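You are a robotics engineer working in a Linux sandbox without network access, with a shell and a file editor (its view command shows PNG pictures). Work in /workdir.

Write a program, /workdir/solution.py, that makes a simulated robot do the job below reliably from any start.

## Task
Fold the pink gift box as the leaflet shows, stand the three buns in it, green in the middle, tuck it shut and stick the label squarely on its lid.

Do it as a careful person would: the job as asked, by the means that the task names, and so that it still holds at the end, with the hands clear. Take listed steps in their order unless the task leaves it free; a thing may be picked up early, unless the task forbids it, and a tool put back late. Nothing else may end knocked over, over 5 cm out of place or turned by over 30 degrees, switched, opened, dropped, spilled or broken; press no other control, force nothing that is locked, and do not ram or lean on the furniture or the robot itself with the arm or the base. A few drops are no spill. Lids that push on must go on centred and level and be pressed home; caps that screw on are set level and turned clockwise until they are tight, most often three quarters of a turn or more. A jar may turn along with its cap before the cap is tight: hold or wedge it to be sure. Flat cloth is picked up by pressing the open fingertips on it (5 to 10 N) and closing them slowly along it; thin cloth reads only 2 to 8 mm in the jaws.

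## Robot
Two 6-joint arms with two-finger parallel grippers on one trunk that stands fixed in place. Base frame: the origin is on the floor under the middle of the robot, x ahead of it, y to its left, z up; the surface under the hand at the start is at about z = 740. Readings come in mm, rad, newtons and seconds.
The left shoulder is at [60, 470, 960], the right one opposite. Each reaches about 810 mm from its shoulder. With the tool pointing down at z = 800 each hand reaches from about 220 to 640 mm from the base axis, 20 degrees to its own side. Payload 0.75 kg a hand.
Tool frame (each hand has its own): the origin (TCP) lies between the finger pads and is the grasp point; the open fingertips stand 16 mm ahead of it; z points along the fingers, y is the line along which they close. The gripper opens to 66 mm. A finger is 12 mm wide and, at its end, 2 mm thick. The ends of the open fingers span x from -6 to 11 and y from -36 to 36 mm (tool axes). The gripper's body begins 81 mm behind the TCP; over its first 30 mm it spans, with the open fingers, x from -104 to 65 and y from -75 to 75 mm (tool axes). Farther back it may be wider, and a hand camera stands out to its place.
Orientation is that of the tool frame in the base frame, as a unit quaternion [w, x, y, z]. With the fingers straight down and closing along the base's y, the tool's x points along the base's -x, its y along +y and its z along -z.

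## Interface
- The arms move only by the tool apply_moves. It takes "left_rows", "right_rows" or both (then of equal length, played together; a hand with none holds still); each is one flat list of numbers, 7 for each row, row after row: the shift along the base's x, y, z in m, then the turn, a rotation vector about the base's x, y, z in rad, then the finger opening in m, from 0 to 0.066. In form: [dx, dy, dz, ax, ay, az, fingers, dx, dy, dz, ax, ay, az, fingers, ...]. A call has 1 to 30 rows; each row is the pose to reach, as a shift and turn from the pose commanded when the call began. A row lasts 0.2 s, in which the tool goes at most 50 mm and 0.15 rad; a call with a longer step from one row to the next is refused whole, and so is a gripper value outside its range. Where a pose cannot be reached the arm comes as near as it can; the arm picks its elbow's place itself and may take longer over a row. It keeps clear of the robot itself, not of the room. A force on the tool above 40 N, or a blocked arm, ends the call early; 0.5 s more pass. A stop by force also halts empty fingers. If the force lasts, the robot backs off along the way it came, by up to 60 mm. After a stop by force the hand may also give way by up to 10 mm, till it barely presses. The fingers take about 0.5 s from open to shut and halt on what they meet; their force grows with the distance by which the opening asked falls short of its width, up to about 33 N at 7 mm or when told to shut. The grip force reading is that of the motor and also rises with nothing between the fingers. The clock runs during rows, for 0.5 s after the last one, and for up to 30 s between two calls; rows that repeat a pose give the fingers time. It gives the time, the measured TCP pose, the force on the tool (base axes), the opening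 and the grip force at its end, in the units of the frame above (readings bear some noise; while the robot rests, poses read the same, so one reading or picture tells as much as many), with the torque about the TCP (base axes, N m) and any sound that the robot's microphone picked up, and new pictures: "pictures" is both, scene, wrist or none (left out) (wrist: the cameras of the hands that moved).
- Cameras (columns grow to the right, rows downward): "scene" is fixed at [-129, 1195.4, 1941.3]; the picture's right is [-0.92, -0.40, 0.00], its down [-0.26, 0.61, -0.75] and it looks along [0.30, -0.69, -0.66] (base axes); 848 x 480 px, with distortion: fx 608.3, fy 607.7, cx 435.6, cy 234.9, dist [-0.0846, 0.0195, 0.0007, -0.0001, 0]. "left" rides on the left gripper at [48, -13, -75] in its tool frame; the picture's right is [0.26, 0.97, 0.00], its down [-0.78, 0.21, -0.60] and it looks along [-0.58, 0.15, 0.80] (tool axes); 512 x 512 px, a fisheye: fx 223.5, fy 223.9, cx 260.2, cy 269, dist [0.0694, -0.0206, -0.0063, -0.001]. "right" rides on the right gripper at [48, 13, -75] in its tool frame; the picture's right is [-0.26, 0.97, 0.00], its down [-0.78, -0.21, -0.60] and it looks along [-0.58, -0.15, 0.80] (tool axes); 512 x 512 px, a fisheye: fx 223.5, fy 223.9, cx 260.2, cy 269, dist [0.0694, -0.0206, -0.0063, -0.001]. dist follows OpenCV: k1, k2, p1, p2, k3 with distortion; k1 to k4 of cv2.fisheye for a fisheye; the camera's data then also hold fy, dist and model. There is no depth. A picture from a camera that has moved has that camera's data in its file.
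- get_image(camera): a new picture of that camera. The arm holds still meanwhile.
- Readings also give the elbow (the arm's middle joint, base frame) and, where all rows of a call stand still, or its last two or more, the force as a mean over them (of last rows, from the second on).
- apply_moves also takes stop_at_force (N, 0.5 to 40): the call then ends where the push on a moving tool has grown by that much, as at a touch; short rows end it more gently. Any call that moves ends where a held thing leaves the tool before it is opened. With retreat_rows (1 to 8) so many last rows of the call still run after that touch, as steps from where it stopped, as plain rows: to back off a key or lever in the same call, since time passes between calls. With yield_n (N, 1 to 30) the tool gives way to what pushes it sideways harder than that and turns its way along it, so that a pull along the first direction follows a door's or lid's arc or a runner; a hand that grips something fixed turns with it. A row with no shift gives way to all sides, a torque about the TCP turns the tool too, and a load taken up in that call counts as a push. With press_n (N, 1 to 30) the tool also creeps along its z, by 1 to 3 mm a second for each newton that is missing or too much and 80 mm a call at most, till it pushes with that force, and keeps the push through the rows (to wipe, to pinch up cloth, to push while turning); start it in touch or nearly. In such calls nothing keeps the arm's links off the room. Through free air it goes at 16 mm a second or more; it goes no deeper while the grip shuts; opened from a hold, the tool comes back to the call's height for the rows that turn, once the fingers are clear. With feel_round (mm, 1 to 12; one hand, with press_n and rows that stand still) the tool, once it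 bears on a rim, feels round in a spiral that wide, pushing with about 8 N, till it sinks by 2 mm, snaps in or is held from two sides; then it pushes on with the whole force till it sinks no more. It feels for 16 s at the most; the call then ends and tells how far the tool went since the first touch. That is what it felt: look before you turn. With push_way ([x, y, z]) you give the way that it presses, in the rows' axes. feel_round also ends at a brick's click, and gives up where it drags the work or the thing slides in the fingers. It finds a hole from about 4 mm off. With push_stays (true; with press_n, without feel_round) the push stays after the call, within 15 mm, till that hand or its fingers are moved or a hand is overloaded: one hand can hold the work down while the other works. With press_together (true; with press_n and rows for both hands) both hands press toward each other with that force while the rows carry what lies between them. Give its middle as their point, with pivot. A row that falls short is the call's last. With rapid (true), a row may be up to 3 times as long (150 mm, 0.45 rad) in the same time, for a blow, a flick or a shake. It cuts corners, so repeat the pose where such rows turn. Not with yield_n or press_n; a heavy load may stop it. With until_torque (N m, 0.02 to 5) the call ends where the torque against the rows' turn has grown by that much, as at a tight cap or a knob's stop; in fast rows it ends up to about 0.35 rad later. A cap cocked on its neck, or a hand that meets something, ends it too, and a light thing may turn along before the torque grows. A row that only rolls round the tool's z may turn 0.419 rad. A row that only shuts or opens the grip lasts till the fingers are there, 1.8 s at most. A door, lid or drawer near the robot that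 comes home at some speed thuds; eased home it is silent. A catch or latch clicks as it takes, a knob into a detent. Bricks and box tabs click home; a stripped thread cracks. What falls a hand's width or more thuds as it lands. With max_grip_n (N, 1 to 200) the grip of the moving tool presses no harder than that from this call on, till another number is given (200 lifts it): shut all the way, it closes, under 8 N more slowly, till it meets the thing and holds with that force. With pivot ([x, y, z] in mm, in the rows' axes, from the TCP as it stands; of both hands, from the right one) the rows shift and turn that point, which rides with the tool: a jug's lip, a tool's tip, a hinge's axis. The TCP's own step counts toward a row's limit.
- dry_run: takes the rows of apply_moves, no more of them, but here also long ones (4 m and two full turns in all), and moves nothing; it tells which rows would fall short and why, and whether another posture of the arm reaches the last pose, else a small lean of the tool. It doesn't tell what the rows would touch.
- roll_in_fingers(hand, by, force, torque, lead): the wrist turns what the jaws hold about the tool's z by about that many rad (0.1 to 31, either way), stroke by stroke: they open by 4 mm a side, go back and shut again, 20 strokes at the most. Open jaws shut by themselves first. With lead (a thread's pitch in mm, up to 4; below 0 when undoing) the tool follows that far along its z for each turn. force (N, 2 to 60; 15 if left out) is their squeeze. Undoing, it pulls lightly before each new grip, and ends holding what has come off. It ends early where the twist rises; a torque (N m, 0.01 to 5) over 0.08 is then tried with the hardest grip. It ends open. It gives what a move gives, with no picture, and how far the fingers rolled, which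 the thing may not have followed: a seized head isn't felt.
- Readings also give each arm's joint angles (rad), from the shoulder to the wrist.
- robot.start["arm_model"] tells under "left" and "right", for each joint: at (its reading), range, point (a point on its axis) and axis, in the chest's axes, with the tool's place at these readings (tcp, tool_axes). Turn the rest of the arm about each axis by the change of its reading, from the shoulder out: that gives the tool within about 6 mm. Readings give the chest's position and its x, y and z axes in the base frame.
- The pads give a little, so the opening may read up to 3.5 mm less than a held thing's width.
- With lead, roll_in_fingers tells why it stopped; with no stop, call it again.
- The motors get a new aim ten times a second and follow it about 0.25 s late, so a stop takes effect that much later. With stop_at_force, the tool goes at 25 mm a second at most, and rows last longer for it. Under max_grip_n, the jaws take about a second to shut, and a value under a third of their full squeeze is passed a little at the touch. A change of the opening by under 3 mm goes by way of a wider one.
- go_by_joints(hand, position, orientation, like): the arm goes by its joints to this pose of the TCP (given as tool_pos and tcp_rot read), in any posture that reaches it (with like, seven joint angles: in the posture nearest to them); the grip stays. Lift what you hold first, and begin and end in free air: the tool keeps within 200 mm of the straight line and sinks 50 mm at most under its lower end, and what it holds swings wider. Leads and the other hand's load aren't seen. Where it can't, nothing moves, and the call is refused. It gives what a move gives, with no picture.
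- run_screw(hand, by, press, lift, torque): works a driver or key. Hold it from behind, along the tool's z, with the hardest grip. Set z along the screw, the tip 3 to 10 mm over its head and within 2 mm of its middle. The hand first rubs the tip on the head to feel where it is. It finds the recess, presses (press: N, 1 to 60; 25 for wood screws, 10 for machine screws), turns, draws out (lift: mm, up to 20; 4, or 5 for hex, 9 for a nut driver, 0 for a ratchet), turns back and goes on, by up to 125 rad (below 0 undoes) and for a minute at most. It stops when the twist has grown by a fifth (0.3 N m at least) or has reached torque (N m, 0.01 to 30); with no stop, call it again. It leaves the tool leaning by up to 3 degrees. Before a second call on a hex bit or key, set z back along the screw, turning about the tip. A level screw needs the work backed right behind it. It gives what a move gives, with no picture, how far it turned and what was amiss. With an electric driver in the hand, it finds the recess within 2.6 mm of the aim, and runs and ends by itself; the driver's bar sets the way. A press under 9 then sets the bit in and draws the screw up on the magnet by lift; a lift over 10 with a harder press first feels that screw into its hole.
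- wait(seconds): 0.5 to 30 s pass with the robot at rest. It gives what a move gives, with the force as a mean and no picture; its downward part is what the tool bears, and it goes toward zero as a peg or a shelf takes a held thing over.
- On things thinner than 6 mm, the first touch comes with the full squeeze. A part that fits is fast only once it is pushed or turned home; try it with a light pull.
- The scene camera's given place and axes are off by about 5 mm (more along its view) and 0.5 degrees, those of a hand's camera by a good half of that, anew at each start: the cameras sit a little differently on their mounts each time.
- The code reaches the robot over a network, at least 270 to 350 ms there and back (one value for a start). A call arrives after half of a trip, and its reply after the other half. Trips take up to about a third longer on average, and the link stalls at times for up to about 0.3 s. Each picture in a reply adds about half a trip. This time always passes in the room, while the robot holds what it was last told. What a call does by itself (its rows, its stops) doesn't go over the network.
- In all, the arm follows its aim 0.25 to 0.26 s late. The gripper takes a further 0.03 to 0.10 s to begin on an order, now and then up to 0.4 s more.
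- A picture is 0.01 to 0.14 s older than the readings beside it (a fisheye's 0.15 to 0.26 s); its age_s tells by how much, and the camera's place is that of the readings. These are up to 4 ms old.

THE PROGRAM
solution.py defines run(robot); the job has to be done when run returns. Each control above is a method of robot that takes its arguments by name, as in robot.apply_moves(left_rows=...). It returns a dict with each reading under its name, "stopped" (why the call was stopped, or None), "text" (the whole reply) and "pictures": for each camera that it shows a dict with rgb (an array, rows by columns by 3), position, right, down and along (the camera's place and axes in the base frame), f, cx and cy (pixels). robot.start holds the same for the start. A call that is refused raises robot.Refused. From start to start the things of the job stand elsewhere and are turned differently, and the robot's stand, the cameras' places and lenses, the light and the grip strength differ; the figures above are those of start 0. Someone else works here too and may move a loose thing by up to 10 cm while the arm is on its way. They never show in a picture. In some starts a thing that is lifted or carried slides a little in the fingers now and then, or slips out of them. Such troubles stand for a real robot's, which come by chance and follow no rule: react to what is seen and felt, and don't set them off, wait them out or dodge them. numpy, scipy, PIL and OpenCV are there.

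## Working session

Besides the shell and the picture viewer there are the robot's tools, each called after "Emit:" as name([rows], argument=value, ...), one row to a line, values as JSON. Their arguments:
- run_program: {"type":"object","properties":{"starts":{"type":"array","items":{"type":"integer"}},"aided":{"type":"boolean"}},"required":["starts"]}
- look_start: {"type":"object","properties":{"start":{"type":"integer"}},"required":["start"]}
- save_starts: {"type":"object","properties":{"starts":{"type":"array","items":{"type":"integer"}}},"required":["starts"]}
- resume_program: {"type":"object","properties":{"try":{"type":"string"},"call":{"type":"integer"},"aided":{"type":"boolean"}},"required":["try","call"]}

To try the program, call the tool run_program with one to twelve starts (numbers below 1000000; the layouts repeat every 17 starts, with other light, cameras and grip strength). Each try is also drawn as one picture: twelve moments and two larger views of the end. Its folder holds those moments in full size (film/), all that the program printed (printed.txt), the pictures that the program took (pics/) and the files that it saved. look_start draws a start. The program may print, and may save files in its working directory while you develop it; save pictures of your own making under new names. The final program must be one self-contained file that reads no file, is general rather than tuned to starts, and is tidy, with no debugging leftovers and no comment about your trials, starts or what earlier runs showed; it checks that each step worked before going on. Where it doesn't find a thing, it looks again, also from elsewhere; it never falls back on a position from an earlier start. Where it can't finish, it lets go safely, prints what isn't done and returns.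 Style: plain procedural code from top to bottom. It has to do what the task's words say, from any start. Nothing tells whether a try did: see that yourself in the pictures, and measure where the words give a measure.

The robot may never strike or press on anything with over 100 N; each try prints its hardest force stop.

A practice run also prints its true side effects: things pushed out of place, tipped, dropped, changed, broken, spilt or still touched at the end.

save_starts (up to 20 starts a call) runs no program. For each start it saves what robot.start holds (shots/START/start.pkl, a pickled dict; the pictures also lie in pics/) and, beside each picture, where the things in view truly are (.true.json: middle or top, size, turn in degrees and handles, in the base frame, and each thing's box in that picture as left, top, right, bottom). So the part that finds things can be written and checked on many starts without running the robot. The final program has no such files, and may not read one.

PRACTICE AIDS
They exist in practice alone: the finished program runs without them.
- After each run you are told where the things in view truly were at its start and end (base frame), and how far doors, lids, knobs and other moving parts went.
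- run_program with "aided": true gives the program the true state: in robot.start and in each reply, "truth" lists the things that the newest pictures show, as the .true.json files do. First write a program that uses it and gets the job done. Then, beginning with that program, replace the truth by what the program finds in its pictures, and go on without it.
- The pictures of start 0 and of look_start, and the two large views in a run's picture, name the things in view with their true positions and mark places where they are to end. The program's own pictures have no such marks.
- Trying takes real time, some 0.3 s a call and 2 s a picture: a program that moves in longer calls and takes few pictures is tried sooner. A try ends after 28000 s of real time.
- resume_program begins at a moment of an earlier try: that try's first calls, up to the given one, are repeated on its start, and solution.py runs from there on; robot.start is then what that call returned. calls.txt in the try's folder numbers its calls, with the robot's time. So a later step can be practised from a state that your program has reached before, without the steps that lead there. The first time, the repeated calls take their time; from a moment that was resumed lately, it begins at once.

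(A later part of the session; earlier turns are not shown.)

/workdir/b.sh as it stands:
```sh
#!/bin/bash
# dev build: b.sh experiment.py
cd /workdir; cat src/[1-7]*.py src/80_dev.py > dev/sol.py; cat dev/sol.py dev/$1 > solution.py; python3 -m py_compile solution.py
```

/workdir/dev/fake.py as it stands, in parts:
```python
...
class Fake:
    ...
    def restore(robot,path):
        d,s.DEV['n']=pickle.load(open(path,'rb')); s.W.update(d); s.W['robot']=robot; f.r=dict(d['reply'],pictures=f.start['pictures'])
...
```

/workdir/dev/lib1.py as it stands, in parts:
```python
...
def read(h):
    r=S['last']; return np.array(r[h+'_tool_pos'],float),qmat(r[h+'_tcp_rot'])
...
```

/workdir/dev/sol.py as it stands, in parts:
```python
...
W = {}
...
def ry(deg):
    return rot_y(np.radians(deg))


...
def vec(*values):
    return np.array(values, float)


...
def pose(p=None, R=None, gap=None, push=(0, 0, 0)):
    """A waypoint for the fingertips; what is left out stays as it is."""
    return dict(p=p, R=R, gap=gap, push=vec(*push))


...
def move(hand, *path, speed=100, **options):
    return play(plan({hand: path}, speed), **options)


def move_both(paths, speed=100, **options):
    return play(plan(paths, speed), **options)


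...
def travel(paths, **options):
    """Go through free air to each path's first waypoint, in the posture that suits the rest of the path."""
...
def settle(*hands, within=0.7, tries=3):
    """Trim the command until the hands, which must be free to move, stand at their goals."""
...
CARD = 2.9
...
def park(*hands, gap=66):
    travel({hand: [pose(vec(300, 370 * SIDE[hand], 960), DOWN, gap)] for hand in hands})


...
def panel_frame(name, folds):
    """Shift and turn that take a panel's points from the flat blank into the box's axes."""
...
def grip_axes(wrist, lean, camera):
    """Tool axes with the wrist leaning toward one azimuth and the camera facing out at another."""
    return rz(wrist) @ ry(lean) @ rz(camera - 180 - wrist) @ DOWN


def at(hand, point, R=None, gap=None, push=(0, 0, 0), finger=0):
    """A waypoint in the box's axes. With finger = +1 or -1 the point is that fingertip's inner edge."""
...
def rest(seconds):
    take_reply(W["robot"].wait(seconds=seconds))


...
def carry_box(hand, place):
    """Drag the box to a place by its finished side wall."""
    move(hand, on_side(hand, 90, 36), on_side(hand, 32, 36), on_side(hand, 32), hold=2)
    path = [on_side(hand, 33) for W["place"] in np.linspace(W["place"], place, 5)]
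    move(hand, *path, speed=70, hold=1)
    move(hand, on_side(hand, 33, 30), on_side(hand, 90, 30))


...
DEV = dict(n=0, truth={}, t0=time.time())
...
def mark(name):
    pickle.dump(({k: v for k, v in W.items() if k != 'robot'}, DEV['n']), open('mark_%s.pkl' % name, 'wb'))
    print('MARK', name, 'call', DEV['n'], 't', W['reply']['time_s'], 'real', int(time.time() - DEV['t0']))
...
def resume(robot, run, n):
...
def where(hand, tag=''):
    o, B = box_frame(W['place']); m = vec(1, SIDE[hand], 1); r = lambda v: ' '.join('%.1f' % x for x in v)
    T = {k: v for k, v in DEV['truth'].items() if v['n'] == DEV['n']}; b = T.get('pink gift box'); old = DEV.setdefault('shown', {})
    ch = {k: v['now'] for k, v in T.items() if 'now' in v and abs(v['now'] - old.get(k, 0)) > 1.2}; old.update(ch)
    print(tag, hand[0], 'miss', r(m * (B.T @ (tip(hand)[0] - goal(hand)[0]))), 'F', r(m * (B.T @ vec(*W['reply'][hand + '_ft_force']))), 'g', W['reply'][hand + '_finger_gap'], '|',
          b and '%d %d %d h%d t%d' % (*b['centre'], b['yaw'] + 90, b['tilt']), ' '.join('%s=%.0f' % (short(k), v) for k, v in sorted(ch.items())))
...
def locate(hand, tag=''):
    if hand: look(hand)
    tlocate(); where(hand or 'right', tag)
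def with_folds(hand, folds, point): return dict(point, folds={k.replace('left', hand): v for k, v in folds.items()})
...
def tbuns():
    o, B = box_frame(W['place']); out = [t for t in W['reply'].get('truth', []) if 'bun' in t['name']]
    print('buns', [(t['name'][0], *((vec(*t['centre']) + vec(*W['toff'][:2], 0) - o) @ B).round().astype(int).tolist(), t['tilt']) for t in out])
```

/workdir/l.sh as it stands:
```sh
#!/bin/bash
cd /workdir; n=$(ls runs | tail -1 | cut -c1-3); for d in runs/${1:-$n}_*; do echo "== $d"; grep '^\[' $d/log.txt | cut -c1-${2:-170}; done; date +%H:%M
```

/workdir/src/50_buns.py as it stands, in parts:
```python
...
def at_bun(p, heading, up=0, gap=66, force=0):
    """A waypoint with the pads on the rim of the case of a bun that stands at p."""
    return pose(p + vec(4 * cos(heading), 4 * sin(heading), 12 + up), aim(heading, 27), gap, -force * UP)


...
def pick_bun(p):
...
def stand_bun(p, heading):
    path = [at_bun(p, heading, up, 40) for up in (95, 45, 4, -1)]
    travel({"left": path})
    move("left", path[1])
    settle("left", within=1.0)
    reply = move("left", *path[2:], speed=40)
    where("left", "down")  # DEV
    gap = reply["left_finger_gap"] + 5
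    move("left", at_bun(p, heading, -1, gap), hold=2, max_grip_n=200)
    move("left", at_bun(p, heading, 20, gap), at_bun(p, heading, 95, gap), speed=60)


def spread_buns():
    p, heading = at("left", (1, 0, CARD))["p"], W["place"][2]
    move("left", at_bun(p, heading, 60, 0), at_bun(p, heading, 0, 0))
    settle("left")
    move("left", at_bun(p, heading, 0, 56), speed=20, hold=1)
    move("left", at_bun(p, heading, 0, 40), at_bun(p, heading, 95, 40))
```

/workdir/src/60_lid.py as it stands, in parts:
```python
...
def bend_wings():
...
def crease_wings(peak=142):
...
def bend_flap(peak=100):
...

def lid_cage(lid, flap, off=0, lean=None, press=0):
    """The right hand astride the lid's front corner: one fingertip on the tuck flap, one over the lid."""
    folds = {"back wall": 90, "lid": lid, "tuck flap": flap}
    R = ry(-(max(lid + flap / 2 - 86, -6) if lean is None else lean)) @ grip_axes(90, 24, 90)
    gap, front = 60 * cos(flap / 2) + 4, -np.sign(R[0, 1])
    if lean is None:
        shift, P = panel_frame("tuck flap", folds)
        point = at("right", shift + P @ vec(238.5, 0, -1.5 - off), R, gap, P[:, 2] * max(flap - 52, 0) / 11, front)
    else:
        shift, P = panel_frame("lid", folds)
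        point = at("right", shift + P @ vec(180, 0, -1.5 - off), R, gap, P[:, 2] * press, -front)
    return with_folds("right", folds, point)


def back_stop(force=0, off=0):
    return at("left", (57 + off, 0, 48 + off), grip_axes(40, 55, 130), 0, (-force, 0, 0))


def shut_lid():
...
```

```bash
cd /workdir && sed -i 's/at("left", (57 + off, 0, 48 + off), grip_axes(40, 55, 130)/at("left", (58 + off, 8, 48 + off), grip_axes(44, 58, 330)/' src/60_lid.py && cat > dev/e22.py <<'E'
def dev(robot):
    restore(robot,'/workdir/runs/042_start2/mark_held.pkl')
    R=grip_axes(90,65,90); W['place']=vec(315,15,15); move('left',at('left',vec(52.5,78,120),R),speed=40)
    move('left',pose(gap=40),at('left',vec(52.5,78,120)-90*R[:,2])); locate('left'); mark('ready')
    bend_flap(); locate('right'); mark('flap')
    bend_wings(); locate('left'); mark('bent')
    crease_wings(); locate('left'); mark('wings')
    shut_lid(); locate('right'); rest(10); locate('right'); mark('shut')
E
./b.sh e22.py && python3 dev/fake.py 2; grep tight /tmp/fake/log.txt
```

```text
  242 dev:2 10 rows: l L -6 (8 f-); l LLW -14 (7 f-)
  246 bend_flap:2<dev:4 5 rows: r TF -6 (4 f-)
  247 bend_flap:4<dev:4 23 rows: r TF -6 (0 f-); r plate 11 (21 cam)
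  248 bend_flap:6<dev:4 17 rows: r plate 11 (1 cam); r TF -3 (0 f-)
  251 bend_wings:2<dev:5 5 rows: l LLW -4 (4 f+); r RLW -4 (4 f-)
  252 bend_wings:4<dev:5 23 rows: l LLW -4 (0 f+); r RLW -4 (0 f-)
  254 bend_wings:6<dev:5 16 rows: l LLW -3 (10 f+); r RLW -3 (10 f-)
  257 crease_wings:4<dev:6 17 rows: l L -3 (16 f+); r L -3 (16 f-); l LLW -3 (16 f+); r RLW -3 (16 f-)
  259 crease_wings:7<dev:6 11 rows: l L -3 (0 f+); l LLW -3 (0 f+); r L -3 (0 f-); r RLW -3 (0 f-)
  262 shut_lid:5<dev:7 3 rows: l BW 0 (2 f+); l L 1 (2 f+)
  264 shut_lid:7<dev:7 17 rows: l BW 2 (0 f+); l L 3 (10 f+); hands 18 (2 rail/f-)
  265 shut_lid:10<dev:7 7 rows: l BW 2 (0 f+); l L 3 (0 f+)
  266 shut_lid:10<dev:7 4 rows: l BW 2 (0 f+); l L 3 (1 f+); r q4 17 (2); r plate 4 (3 rail)
  267 shut_lid:13<dev:7 12 rows: r q4 16 (1); r plate 7 (0 rail); l BW 2 (1 f+); l L 3 (1 f+); r FW 2 (11 f+)
  269 shut_lid:17<dev:7 9 rows: l BW 2 (1 f+); l L 3 (1 f+); r FW 2 (0 f+)
fake ok 272 calls 105 s [315.  15.  15.]
```

```bash
cd /workdir && sed -i 's/@ grip_axes(90, 24, 90)\n    gap, front/XX/; s/if lean is None else lean)) @ grip_axes(90, 24, 90)/if lean is None else lean)) @ grip_axes(90, max(22 - lid \/ 2.5, 4), 90)/' src/60_lid.py && sed -i 's/vec(315,15,15)/vec(320,15,15)/' dev/e22.py && ./b.sh e22.py && python3 dev/fake.py 2 | tail -5
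```

```text
  265 shut_lid:10<dev:7 7 rows: l BW 2 (0 f+); l L 3 (0 f+)
  266 shut_lid:10<dev:7 4 rows: l BW 2 (0 f+); l L 3 (0 f+); r plate 11 (3 rail)
  267 shut_lid:13<dev:7 12 rows: l BW 2 (1 f+); l L 3 (1 f+)
  269 shut_lid:17<dev:7 9 rows: l BW 2 (1 f+); l L 3 (1 f+)
fake ok 272 calls 104 s [320.  15.  15.]
```

Emit:
resume_program(try="042_start2", call=241, aided=true)

```text
start 2: the program ran to its end; ended at 703 s after 21 calls; force stops 0; side effects: none; picture: runs/044_start2/film.png
truly, at the start (base frame, mm): pink gift box middle [359.0, -28.0, 741.0], turned -58.0 degrees; purple cased bun middle [282.0, 341.0, 759.0], turned -115.0 degrees; green cased bun middle [399.0, 339.0, 759.0], turned -72.0 degrees; purple cased bun middle [620.0, 261.0, 759.0], turned -20.0 degrees; order label middle [520.0, -346.0, 815.0], turned -87.0 degrees; pink gift box left back ear middle [361.0, 118.0, 741.0], turned to 0.0 degrees (shut 90.0, open 0.0); pink gift box left lid wing middle [434.0, 153.0, 741.0], turned to 0.0 degrees (shut 90.0, open 0.0); pink gift box left inner wall middle [254.0, 138.0, 741.0], turned to -0.0 degrees (shut 90.0, open 0.0); pink gift box left wall top middle [271.0, 112.0, 741.0], turned to -0.0 degrees (shut 90.0, open 0.0); pink gift box left outer wall middle [288.0, 84.0, 741.0], turned to -0.0 degrees (shut 90.0, open 0.0); pink gift box front wall middle [291.0, -70.0, 741.0], turned to 0.0 degrees (shut 90.0, open 0.0); pink gift box left front ear middle [227.0, 34.0, 741.0], turned to -0.0 degrees (shut 90.0, open 0.0); pink gift box right front ear middle [357.0, -174.0, 741.0], turned to -0.0 degrees (shut 90.0, open 0.0); pink gift box back wall middle [427.0, 15.0, 741.0], turned to -0.0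 degrees (shut 90.0, open 0.0); pink gift box right outer wall middle [429.0, -140.0, 741.0], turned to -0.0 degrees (shut 90.0, open 0.0); pink gift box lid middle [494.0, 57.0, 741.0], turned to -0.0 degrees (shut 90.0, open 0.0)
truly, at the end (base frame, mm): pink gift box middle [340.0, 24.0, 741.0], turned -74.0 degrees; purple cased bun middle [356.0, -38.0, 762.0], turned 2.0 degrees; green cased bun middle [338.0, 23.0, 762.0], turned -65.0 degrees; purple cased bun middle [331.0, 83.0, 762.0], turned -25.0 degrees; pink gift box back wall middle [389.0, 39.0, 771.0], turned to 89.3 degrees (shut 90.0, open 0.0); pink gift box lid middle [390.0, 39.0, 849.0], turned to -0.2 degrees (shut 90.0, open 0.0); pink gift box right lid wing middle [396.0, -56.0, 850.0], turned to 87.4 degrees (shut 90.0, open 0.0); pink gift box left lid wing middle [344.0, 123.0, 850.0], turned to 84.3 degrees (shut 90.0, open 0.0); pink gift box right wall top middle [368.0, -72.0, 800.0], turned to 89.0 degrees (shut 90.0, open 0.0); pink gift box left wall top middle [311.0, 120.0, 800.0], turned to 87.8 degrees (shut 90.0, open 0.0); pink gift box left inner wall middle [312.0, 117.0, 772.0], turned to 91.4 degrees (shut 90.0, open 0.0); pink gift box left outer wall middle [310.0, 123.0, 771.0], turned to 89.5 degrees (shut 90.0, open 0.0); pink gift box right outer wall middle [369.0, -75.0, 771.0], turned to 89.5 degrees (shut 90.0, open 0.0); pink gift box tuck flap middle [373.0, 34.0, 917.0], turned to 47.7 degrees (shut 90.0, open 0.0); pink gift box front wall middle [287.0, 9.0, 770.0], turned to 83.5 degrees (shut 90.0, open 0.0); pink gift box right inner wall middle [367.0, -68.0, 771.0], turned to 90.3 degrees (shut 90.0, open 0.0)
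truly, parts that move: pink gift box left back ear turns from 90 (shut) to 0 (open) degrees: 0 at the start, 0 to 89.4 on the way, 89.4 at the end; pink gift box left lid wing turns from 90 (shut) to 0 (open) degrees: 0 at the start, -0.9 to 149.4 on the way, 84.3 at the end; pink gift box left inner wall turns from 90 (shut) to 0 (open) degrees: -0 at the start, -0 to 91.4 on the way, 91.4 at the end; pink gift box left wall top turns from 90 (shut) to 0 (open) degrees: -0 at the start, -0 to 87.9 on the way, 87.8 at the end; pink gift box left outer wall turns from 90 (shut) to 0 (open) degrees: -0 at the start, -0 to 89.5 on the way, 89.5 at the end; pink gift box front wall turns from 90 (shut) to 0 (open) degrees: 0 at the start, 0 to 83.5 on the way, 83.5 at the end; pink gift box left front ear turns from 90 (shut) to 0 (open) degrees: -0 at the start, -0 to 89.4 on the way, 89.4 at the end; pink gift box right front ear turns from 90 (shut) to 0 (open) degrees: -0 at the start, -0 to 89.4 on the way, 89.4 at the end
posture_for:312 < travel:347 < shut_lid:1150 < dev:1263 < run:1203 Trouble('the right hand cannot work at [413.  46. 936.]')
```

```bash
cd /workdir && ./l.sh
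```

```text
== runs/044_start2
[244]  l miss 0.5 -0.6 1.1 F 1.5 -2.2 -1.9 g 39.8 | 323 14 741 h15 t0 BW=89 FW=84 LBE=89 LFE=89 LIW=91 LOW=90 LWT=88 L=2
[244] MARK ready call 244 t 634.4 real 15
[246] flap pinched r miss -0.4 0.1 0.2 F -4.7 2.9 0.5 g 2.1 | 323 14 741 h15 t0 RWT=89
[247] flap bent r miss 0.8 -0.9 -1.2 F -4.0 2.0 10.7 g 2.1 | 339 20 741 h16 t0 L=8 RBE=89 RIW=90 ROW=90 TF=94
[249]  r miss 1.7 -1.2 -0.0 F 3.9 -2.8 -3.1 g 29.9 | 337 19 741 h16 t0 L=1 TF=48
[249] MARK flap call 249 t 655.7 real 35
[251] wings pinched l miss -0.3 -0.8 -1.7 F -2.5 5.1 2.4 g 1.8 | 337 18 741 h16 t0 
[251]  r miss -0.9 0.6 -0.6 F -4.5 2.0 0.1 g 2.1 | 337 18 741 h16 t0 
[253] wings bent l miss 0.1 -0.3 -0.9 F -0.2 4.6 0.0 g 2.1 | 339 19 742 h16 t1 BW=90 LLW=87 RLW=88
[253]  r miss -0.0 0.8 -0.4 F -1.9 4.5 0.7 g 2.1 | 339 19 742 h16 t1 
[255]  l miss 1.8 -1.4 1.1 F 0.3 -3.1 -2.5 g 29.9 | 339 20 741 h16 t0 LLW=48 RFE=89 RLW=48
[255] MARK bent call 255 t 675.8 real 57
[257] wings squeezed l miss -2.3 -1.9 0.2 F -1.1 4.2 1.6 g 23.5 | 334 20 741 h16 t0 LLW=149 RLW=149
[257]  r miss -2.6 -4.3 2.4 F -4.4 4.3 1.7 g 23.5 | 334 20 741 h16 t0 
[260]  l miss 0.6 -1.2 0.4 F 2.4 -1.9 -3.6 g 43.0 | 340 24 741 h16 t0 LLW=84 RLW=87
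[260] MARK wings call 260 t 694.9 real 73
[262] posture_for:312 < travel:347 < shut_lid:1150 < dev:1263 < run:1203 Trouble('the right hand cannot work at [413.  46. 936.]')
[262] real 77
05:05
```

```bash
cd /workdir && sed -i 's/max(22 - lid \/ 2.5, 4)/max(32 - lid \/ 2, 4)/' src/60_lid.py && cat > dev/e23.py <<'E'
def dev(robot):
    resume(robot,'044',262)
    shut_lid(); locate('right'); rest(10); locate('right'); mark('shut')
E
./b.sh e23.py && python3 dev/fake.py 2 | tail -7
```

```text
  265 travel:15<shut_lid:6 23 rows: r q2 51 (22)
  266 shut_lid:7<dev:2 17 rows: l BW 2 (0 f+); l L 3 (0 f+); hands 20 (3 rail/f-)
  267 shut_lid:10<dev:2 7 rows: l BW 2 (0 f+); l L 3 (0 f+)
  268 shut_lid:10<dev:2 4 rows: l BW 2 (1 f+); l L 3 (1 f+)
  269 shut_lid:13<dev:2 12 rows: l BW 2 (2 f+); l L 3 (0 f+)
  271 shut_lid:17<dev:2 9 rows: l BW 2 (0 f+); l L 3 (1 f+)
fake ok 274 calls 40 s [338.   24.4  16.1]
```

Emit:
resume_program(try="044_start2", call=262, aided=true)

```text
start 2: the program ran to its end; ended at 748 s after 12 calls; force stops 0; side effects: none; picture: runs/045_start2/film.png
truly, at the start (base frame, mm): pink gift box middle [359.0, -28.0, 741.0], turned -58.0 degrees; purple cased bun middle [282.0, 341.0, 759.0], turned -115.0 degrees; green cased bun middle [399.0, 339.0, 759.0], turned -72.0 degrees; purple cased bun middle [620.0, 261.0, 759.0], turned -20.0 degrees; order label middle [520.0, -346.0, 815.0], turned -87.0 degrees; pink gift box left back ear middle [361.0, 118.0, 741.0], turned to 0.0 degrees (shut 90.0, open 0.0); pink gift box left lid wing middle [434.0, 153.0, 741.0], turned to 0.0 degrees (shut 90.0, open 0.0); pink gift box left inner wall middle [254.0, 138.0, 741.0], turned to -0.0 degrees (shut 90.0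, open 0.0); pink gift box left wall top middle [271.0, 112.0, 741.0], turned to -0.0 degrees (shut 90.0, open 0.0); pink gift box left outer wall middle [288.0, 84.0, 741.0], turned to -0.0 degrees (shut 90.0, open 0.0); pink gift box front wall middle [291.0, -70.0, 741.0], turned to 0.0 degrees (shut 90.0, open 0.0); pink gift box left front ear middle [227.0, 34.0, 741.0], turned to -0.0 degrees (shut 90.0, open 0.0); pink gift box right front ear middle [357.0, -174.0, 741.0], turned to -0.0 degrees (shut 90.0, open 0.0); pink gift box back wall middle [427.0, 15.0, 741.0], turned to -0.0 degrees (shut 90.0, open 0.0); pink gift box right outer wall middle [429.0, -140.0, 741.0], turned to -0.0 degrees (shut 90.0, open 0.0); pink gift box lid middle [494.0, 57.0, 741.0], turned to -0.0 degrees (shut 90.0, open 0.0)
truly, at the end (base frame, mm): pink gift box middle [324.0, 31.0, 741.0], turned -74.0 degrees; purple cased bun middle [340.0, -34.0, 762.0], turned 3.0 degrees; green cased bun middle [322.0, 31.0, 762.0], turned -66.0 degrees; purple cased bun middle [316.0, 93.0, 762.0], turned -26.0 degrees; order label middle [520.0, -346.0, 815.0], turned -87.0 degrees; pink gift box lid middle [325.0, 32.0, 810.0], turned to 76.8 degrees (shut 90.0, open 0.0); pink gift box back wall middle [373.0, 45.0, 771.0], turned to 91.3 degrees (shut 90.0, open 0.0); pink gift box tuck flap middle [277.0, 17.0, 794.0], turned to 97.1 degrees (shut 90.0, open 0.0); pink gift box front wall middle [272.0, 16.0, 770.0], turned to 83.5 degrees (shut 90.0, open 0.0); pink gift box right wall top middle [352.0, -65.0, 800.0], turned to 88.9 degrees (shut 90.0, open 0.0); pink gift box right lid wing middle [347.0, -59.0, 789.0], turned to 88.6 degrees (shut 90.0, open 0.0);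 pink gift box left wall top middle [296.0, 127.0, 800.0], turned to 87.6 degrees (shut 90.0, open 0.0); pink gift box left lid wing middle [295.0, 119.0, 789.0], turned to 88.6 degrees (shut 90.0, open 0.0); pink gift box right inner wall middle [351.0, -61.0, 771.0], turned to 90.4 degrees (shut 90.0, open 0.0); pink gift box right front ear middle [321.0, -74.0, 771.0], turned to 89.4 degrees (shut 90.0, open 0.0); pink gift box right outer wall middle [353.0, -68.0, 771.0], turned to 89.5 degrees (shut 90.0, open 0.0)
truly, parts that move: pink gift box left back ear turns from 90 (shut) to 0 (open) degrees: 0 at the start, 0 to 89.5 on the way, 89.4 at the end; pink gift box left lid wing turns from 90 (shut) to 0 (open) degrees: 0 at the start, -0.9 to 149.4 on the way, 88.6 at the end; pink gift box left inner wall turns from 90 (shut) to 0 (open) degrees: -0 at the start, -0 to 91.6 on the way, 91.6 at the end; pink gift box left wall top turns from 90 (shut) to 0 (open) degrees: -0 at the start, -0 to 87.9 on the way, 87.6 at the end; pink gift box left outer wall turns from 90 (shut) to 0 (open) degrees: -0 at the start, -0 to 89.5 on the way, 89.5 at the end; pink gift box front wall turns from 90 (shut) to 0 (open) degrees: 0 at the start, 0 to 83.5 on the way, 83.5 at the end; pink gift box left front ear turns from 90 (shut) to 0 (open) degrees: -0 at the start, -0 to 89.4 on the way, 89.4 at the end; pink gift box right front ear turns from 90 (shut) to 0 (open) degrees: -0 at the start, -0 to 89.4 on the way, 89.4 at the end
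```

```bash
cd /workdir && ./l.sh
```

```text
== runs/045_start2
[262] tight travel left (np.float64(1.793653193120667), (0, 0, 0)) 0.8888689209675782 29.019528804380165
[266] lid down r miss 0.7 -0.6 6.2 F 4.7 -3.5 3.0 g 57.0 | 329 22 741 h15 t0 BW=91 FW=84 LBE=90 LIW=92 LLW=88 LOW=90 LWT=88 L=45 RLW=88 RWT=89 TF=74
[267] tuck r miss 8.4 1.6 5.3 F -1.1 -6.4 3.6 g 40.2 | 342 25 741 h17 t0 L=51 TF=118
[267]  l miss -0.3 -1.6 2.2 F 7.1 -1.1 -0.8 g 0.0 | 342 25 741 h17 t0 
[268] tuck r miss 17.8 9.8 5.6 F -0.6 -0.1 6.2 g 45.3 | 338 21 741 h19 t0 L=49 TF=129
[268]  l miss -4.6 -1.4 2.4 F 2.1 2.9 0.0 g 0.0 | 338 21 741 h19 t0 
[269] shut r miss -0.8 -4.1 8.3 F -3.3 2.0 16.3 g 45.3 | 324 32 741 h16 t0 L=78 RFE=89 RIW=90 TF=97
[272]  r miss -0.5 0.1 -2.3 F 0.4 0.5 -3.3 g 42.3 | 324 31 741 h16 t0 L=77 ROW=90
[274]  r miss 1.9 0.4 2.5 F 0.8 -0.3 -1.7 g 42.3 | 324 31 741 h16 t0 
[274] MARK shut call 274 t 747.5 real 131
[274] real 131
05:08
```

```bash
cd /workdir && python3 - <<'E'
s=open('src/60_lid.py').read()
a=s.index("def lid_cage(")
s=s[:a]+'''def lid_axes(lid, lean):
    return ry(-lean) @ grip_axes(90, max(32 - lid / 2, 4), 90)


def lid_cage(lid, flap, reach=39, off=0):
    """The right hand astride the lid's front corner: one fingertip on the tuck flap, one on the lid."""
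    folds = {"back wall": 90, "lid": lid, "tuck flap": flap}
    R = lid_axes(lid, np.clip(lid + flap / 2 - 86, -6, 26))
    front = -np.sign(R[0, 1])
    (shift, P), L = panel_frame("tuck flap", folds), panel_frame("lid", folds)[1]
    point = shift + P @ vec(208.5 + reach, 0, -1.5)
    gap = ((point - vec(51.5, 0, 60)) @ L[:, 2] + 3) / max(front * R[:, 1] @ L[:, 2], 0.1)
    push = P[:, 2] * max(flap - 52, 0) / 18 + L[:, 2] * lid / 35
    return with_folds("right", folds, at("right", point - off * P[:, 2], R, np.clip(gap + max(40 - lid, 0), 0, 66), push, front))


def on_lid(lid, lean, gap, press=0, off=0):
    folds = {"back wall": 90, "lid": lid, "tuck flap": 100}
    (shift, P), R = panel_frame("lid", folds), lid_axes(lid, lean)
    return with_folds("right", folds, at("right", shift + P @ vec(176, 0, -1.5 - off), R, gap, P[:, 2] * press, np.sign(R[0, 1])))


def back_stop(force=0, off=0):
    return at("left", (57 + off, 8, 48 + off), grip_axes(44, 58, 330), 0, (-force, 0, 0))


def shut_lid():
    lid, flap = W["folds"]["lid"], W["folds"]["tuck flap"]
    down = [lid_cage(lid, flap, 25, off) for off in (20, 6)]
    down += [lid_cage(*step) for step in np.linspace((lid, flap, 25), (53, flap + 16, 36), 8)]
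    travel({"left": [back_stop(0, 30), back_stop()]})
    move("left", back_stop())
    travel({"right": down + [lid_cage(69, 103)]})
    move("right", *down[1:], speed=50)
    where("right", "lid down")  # DEV
    for steps in (np.linspace((53, flap + 16, 36), (54, 107, 39), 7), np.linspace((54, 107, 39), (69, 105, 30), 4)):
        move_both({"right": [lid_cage(*step) for step in steps],
                   "left": [back_stop(max(step[1] - 75, 0) / 16) for step in steps]}, speed=40)
        where("right", "tuck"); where("left")  # DEV
    gap = W["right"]["gap"]
    move_both({"right": [on_lid(a, lean, gap, 3) for a, lean in ((72, 16), (76, 5), (82, -3), (90, -5))]
               + [on_lid(91, -5, gap, 5)], "left": [back_stop()]}, speed=40)
    where("right", "shut")  # DEV
    rest(8)
    move_both({"right": [on_lid(90, -5, gap, 0, off) for off in (0, 10, 70)],
               "left": [back_stop(0, off) for off in (0, 5, 40)]}, speed=50)
    W["folds"].update({"lid": 90, "tuck flap": 85})
'''
open('src/60_lid.py','w').write(s)
s=open('src/50_buns.py').read()
s=s.replace("12 + up","13.5 + up").replace('["left_finger_gap"] + 5','["left_finger_gap"] + 2.5').replace("heading, 0, 56)","heading, 0, 52)")
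s=s.replace('at_bun(p, heading, 20, gap), at_bun(p, heading, 95, gap), speed=60','at_bun(p, heading, 9, gap), at_bun(p, heading, 25, gap + 4), at_bun(p, heading, 95, gap + 4), speed=50')
s+='''

def close_up_bun(y):
    """Nudge an outer bun toward the middle, out of the way of the lid's wing."""
    s = np.sign(y)
    R = ry(-27) @ grip_axes(90, -12 * s, 180)
    move("left", *[at("left", (4, s * y, z), R, 0) for y, z in ((abs(y) + 10, 95), (abs(y) + 23, 31))])
    settle("left")
    move("left", *[at("left", (4, s * y, z), R, 0) for y, z in ((56 + 19, 31), (56 + 22, 34), (68, 95))], speed=30)
'''
open('src/50_buns.py','w').write(s)
E
cat > dev/e21.py <<'E'
def dev(robot):
    restore(robot,'/workdir/runs/039_start2/mark_tray.pkl')
    park('right')
    carry_box('left',vec(320,0,15)); locate('left')
    for b,y in (((280,341),-43),((625,258),43),((397,339),0)):
        if y==0: spread_buns(); locate('left'); tbuns()
        pick_bun(vec(*b,740))
        stand_bun(at('left',(1,y,CARD))['p'],W['place'][2]); locate('left'); tbuns()
    mark('buns0')
    for y in (61,-61): close_up_bun(y); locate('left'); tbuns()
    mark('buns'); park('left')
    bend_flap(); locate('right'); mark('flap')
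    bend_wings(); locate('left'); mark('bent')
    crease_wings(); locate('left'); mark('wings')
    shut_lid(); locate('right'); rest(10); locate('right'); mark('shut')
E
./b.sh e21.py && python3 dev/fake.py 2 | grep -v 'wings\|flap\|carry\|: l TF -1 (. cam)$'
```

```text
  196 stand_bun:5<dev:7 7 rows: l TF -2 (5 cam)
  202 pick_bun:6<dev:6 3 rows: l leaflet 4 (2 f-)
  203 pick_bun:7<dev:6 1 rows: l leaflet 4 (0 f+)
  207 stand_bun:5<dev:7 7 rows: l TF -2 (5 cam)
  211 spread_buns:2<dev:5 6 rows: l TF -2 (5 cam)
  212 spread_buns:4<dev:5 7 rows: l TF -2 (3 cam)
  213 spread_buns:5<dev:5 6 rows: l TF -2 (0 cam)
  222 stand_bun:5<dev:7 7 rows: l TF -2 (5 cam)
  226 close_up_bun:4<dev:9 8 rows: l TF -4 (7 cam); l LWT 3 (7 f+); l LIW 3 (7 f+)
  227 close_up_bun:6<dev:9 14 rows: l TF -3 (1 cam)
  229 close_up_bun:4<dev:9 11 rows: l TF -4 (10 cam); l RWT 3 (10 f-); l RIW 3 (10 f-)
  230 close_up_bun:6<dev:9 14 rows: l TF -4 (0 cam)
  250 shut_lid:5<dev:14 3 rows: l BW -0 (2 f+); l L 1 (2 f+)
  252 shut_lid:7<dev:14 17 rows: l BW 1 (0 f+); l L 2 (6 f+); hands 15 (2 rail/f-)
  253 shut_lid:10<dev:14 7 rows: l BW 1 (1 f+); l L 2 (3 f+)
  254 shut_lid:10<dev:14 4 rows: l BW 1 (0 f+); l L 2 (0 f+)
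  255 shut_lid:14<dev:14 9 rows: l BW 1 (1 f+); l L 2 (4 f+)
  257 shut_lid:18<dev:14 9 rows: l BW 1 (1 f+); l L 2 (1 f+)
fake ok 260 calls 220 s [320.   0.  15.]
```

```bash
cd /workdir && ls && cat b.sh l.sh && wc -l src/*.py && cat dev/e21.py
```

```text
__pycache__
b.sh
dev
l.sh
pics
runs
shots
solution.py
src
start0
#!/bin/bash
# dev build: b.sh experiment.py
cd /workdir; cat src/[1-7]*.py src/80_dev.py > dev/sol.py; cat dev/sol.py dev/$1 > solution.py; python3 -m py_compile solution.py
#!/bin/bash
cd /workdir; n=$(ls runs | tail -1 | cut -c1-3); for d in runs/${1:-$n}_*; do echo "== $d"; grep '^\[' $d/log.txt | cut -c1-${2:-170}; done; date +%H:%M
  388 src/10_arm.py
  235 src/20_see.py
  115 src/30_box.py
  271 src/40_fold.py
   64 src/50_buns.py
  108 src/60_lid.py
   92 src/80_dev.py
 1273 total
def dev(robot):
    restore(robot,'/workdir/runs/039_start2/mark_tray.pkl')
    park('right')
    carry_box('left',vec(320,0,15)); locate('left')
    for b,y in (((280,341),-43),((625,258),43),((397,339),0)):
        if y==0: spread_buns(); locate('left'); tbuns()
        pick_bun(vec(*b,740))
        stand_bun(at('left',(1,y,CARD))['p'],W['place'][2]); locate('left'); tbuns()
    mark('buns0')
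    for y in (61,-61): close_up_bun(y); locate('left'); tbuns()
    mark('buns'); park('left')
    bend_flap(); locate('right'); mark('flap')
    bend_wings(); locate('left'); mark('bent')
    crease_wings(); locate('left'); mark('wings')
    shut_lid(); locate('right'); rest(10); locate('right'); mark('shut')
```

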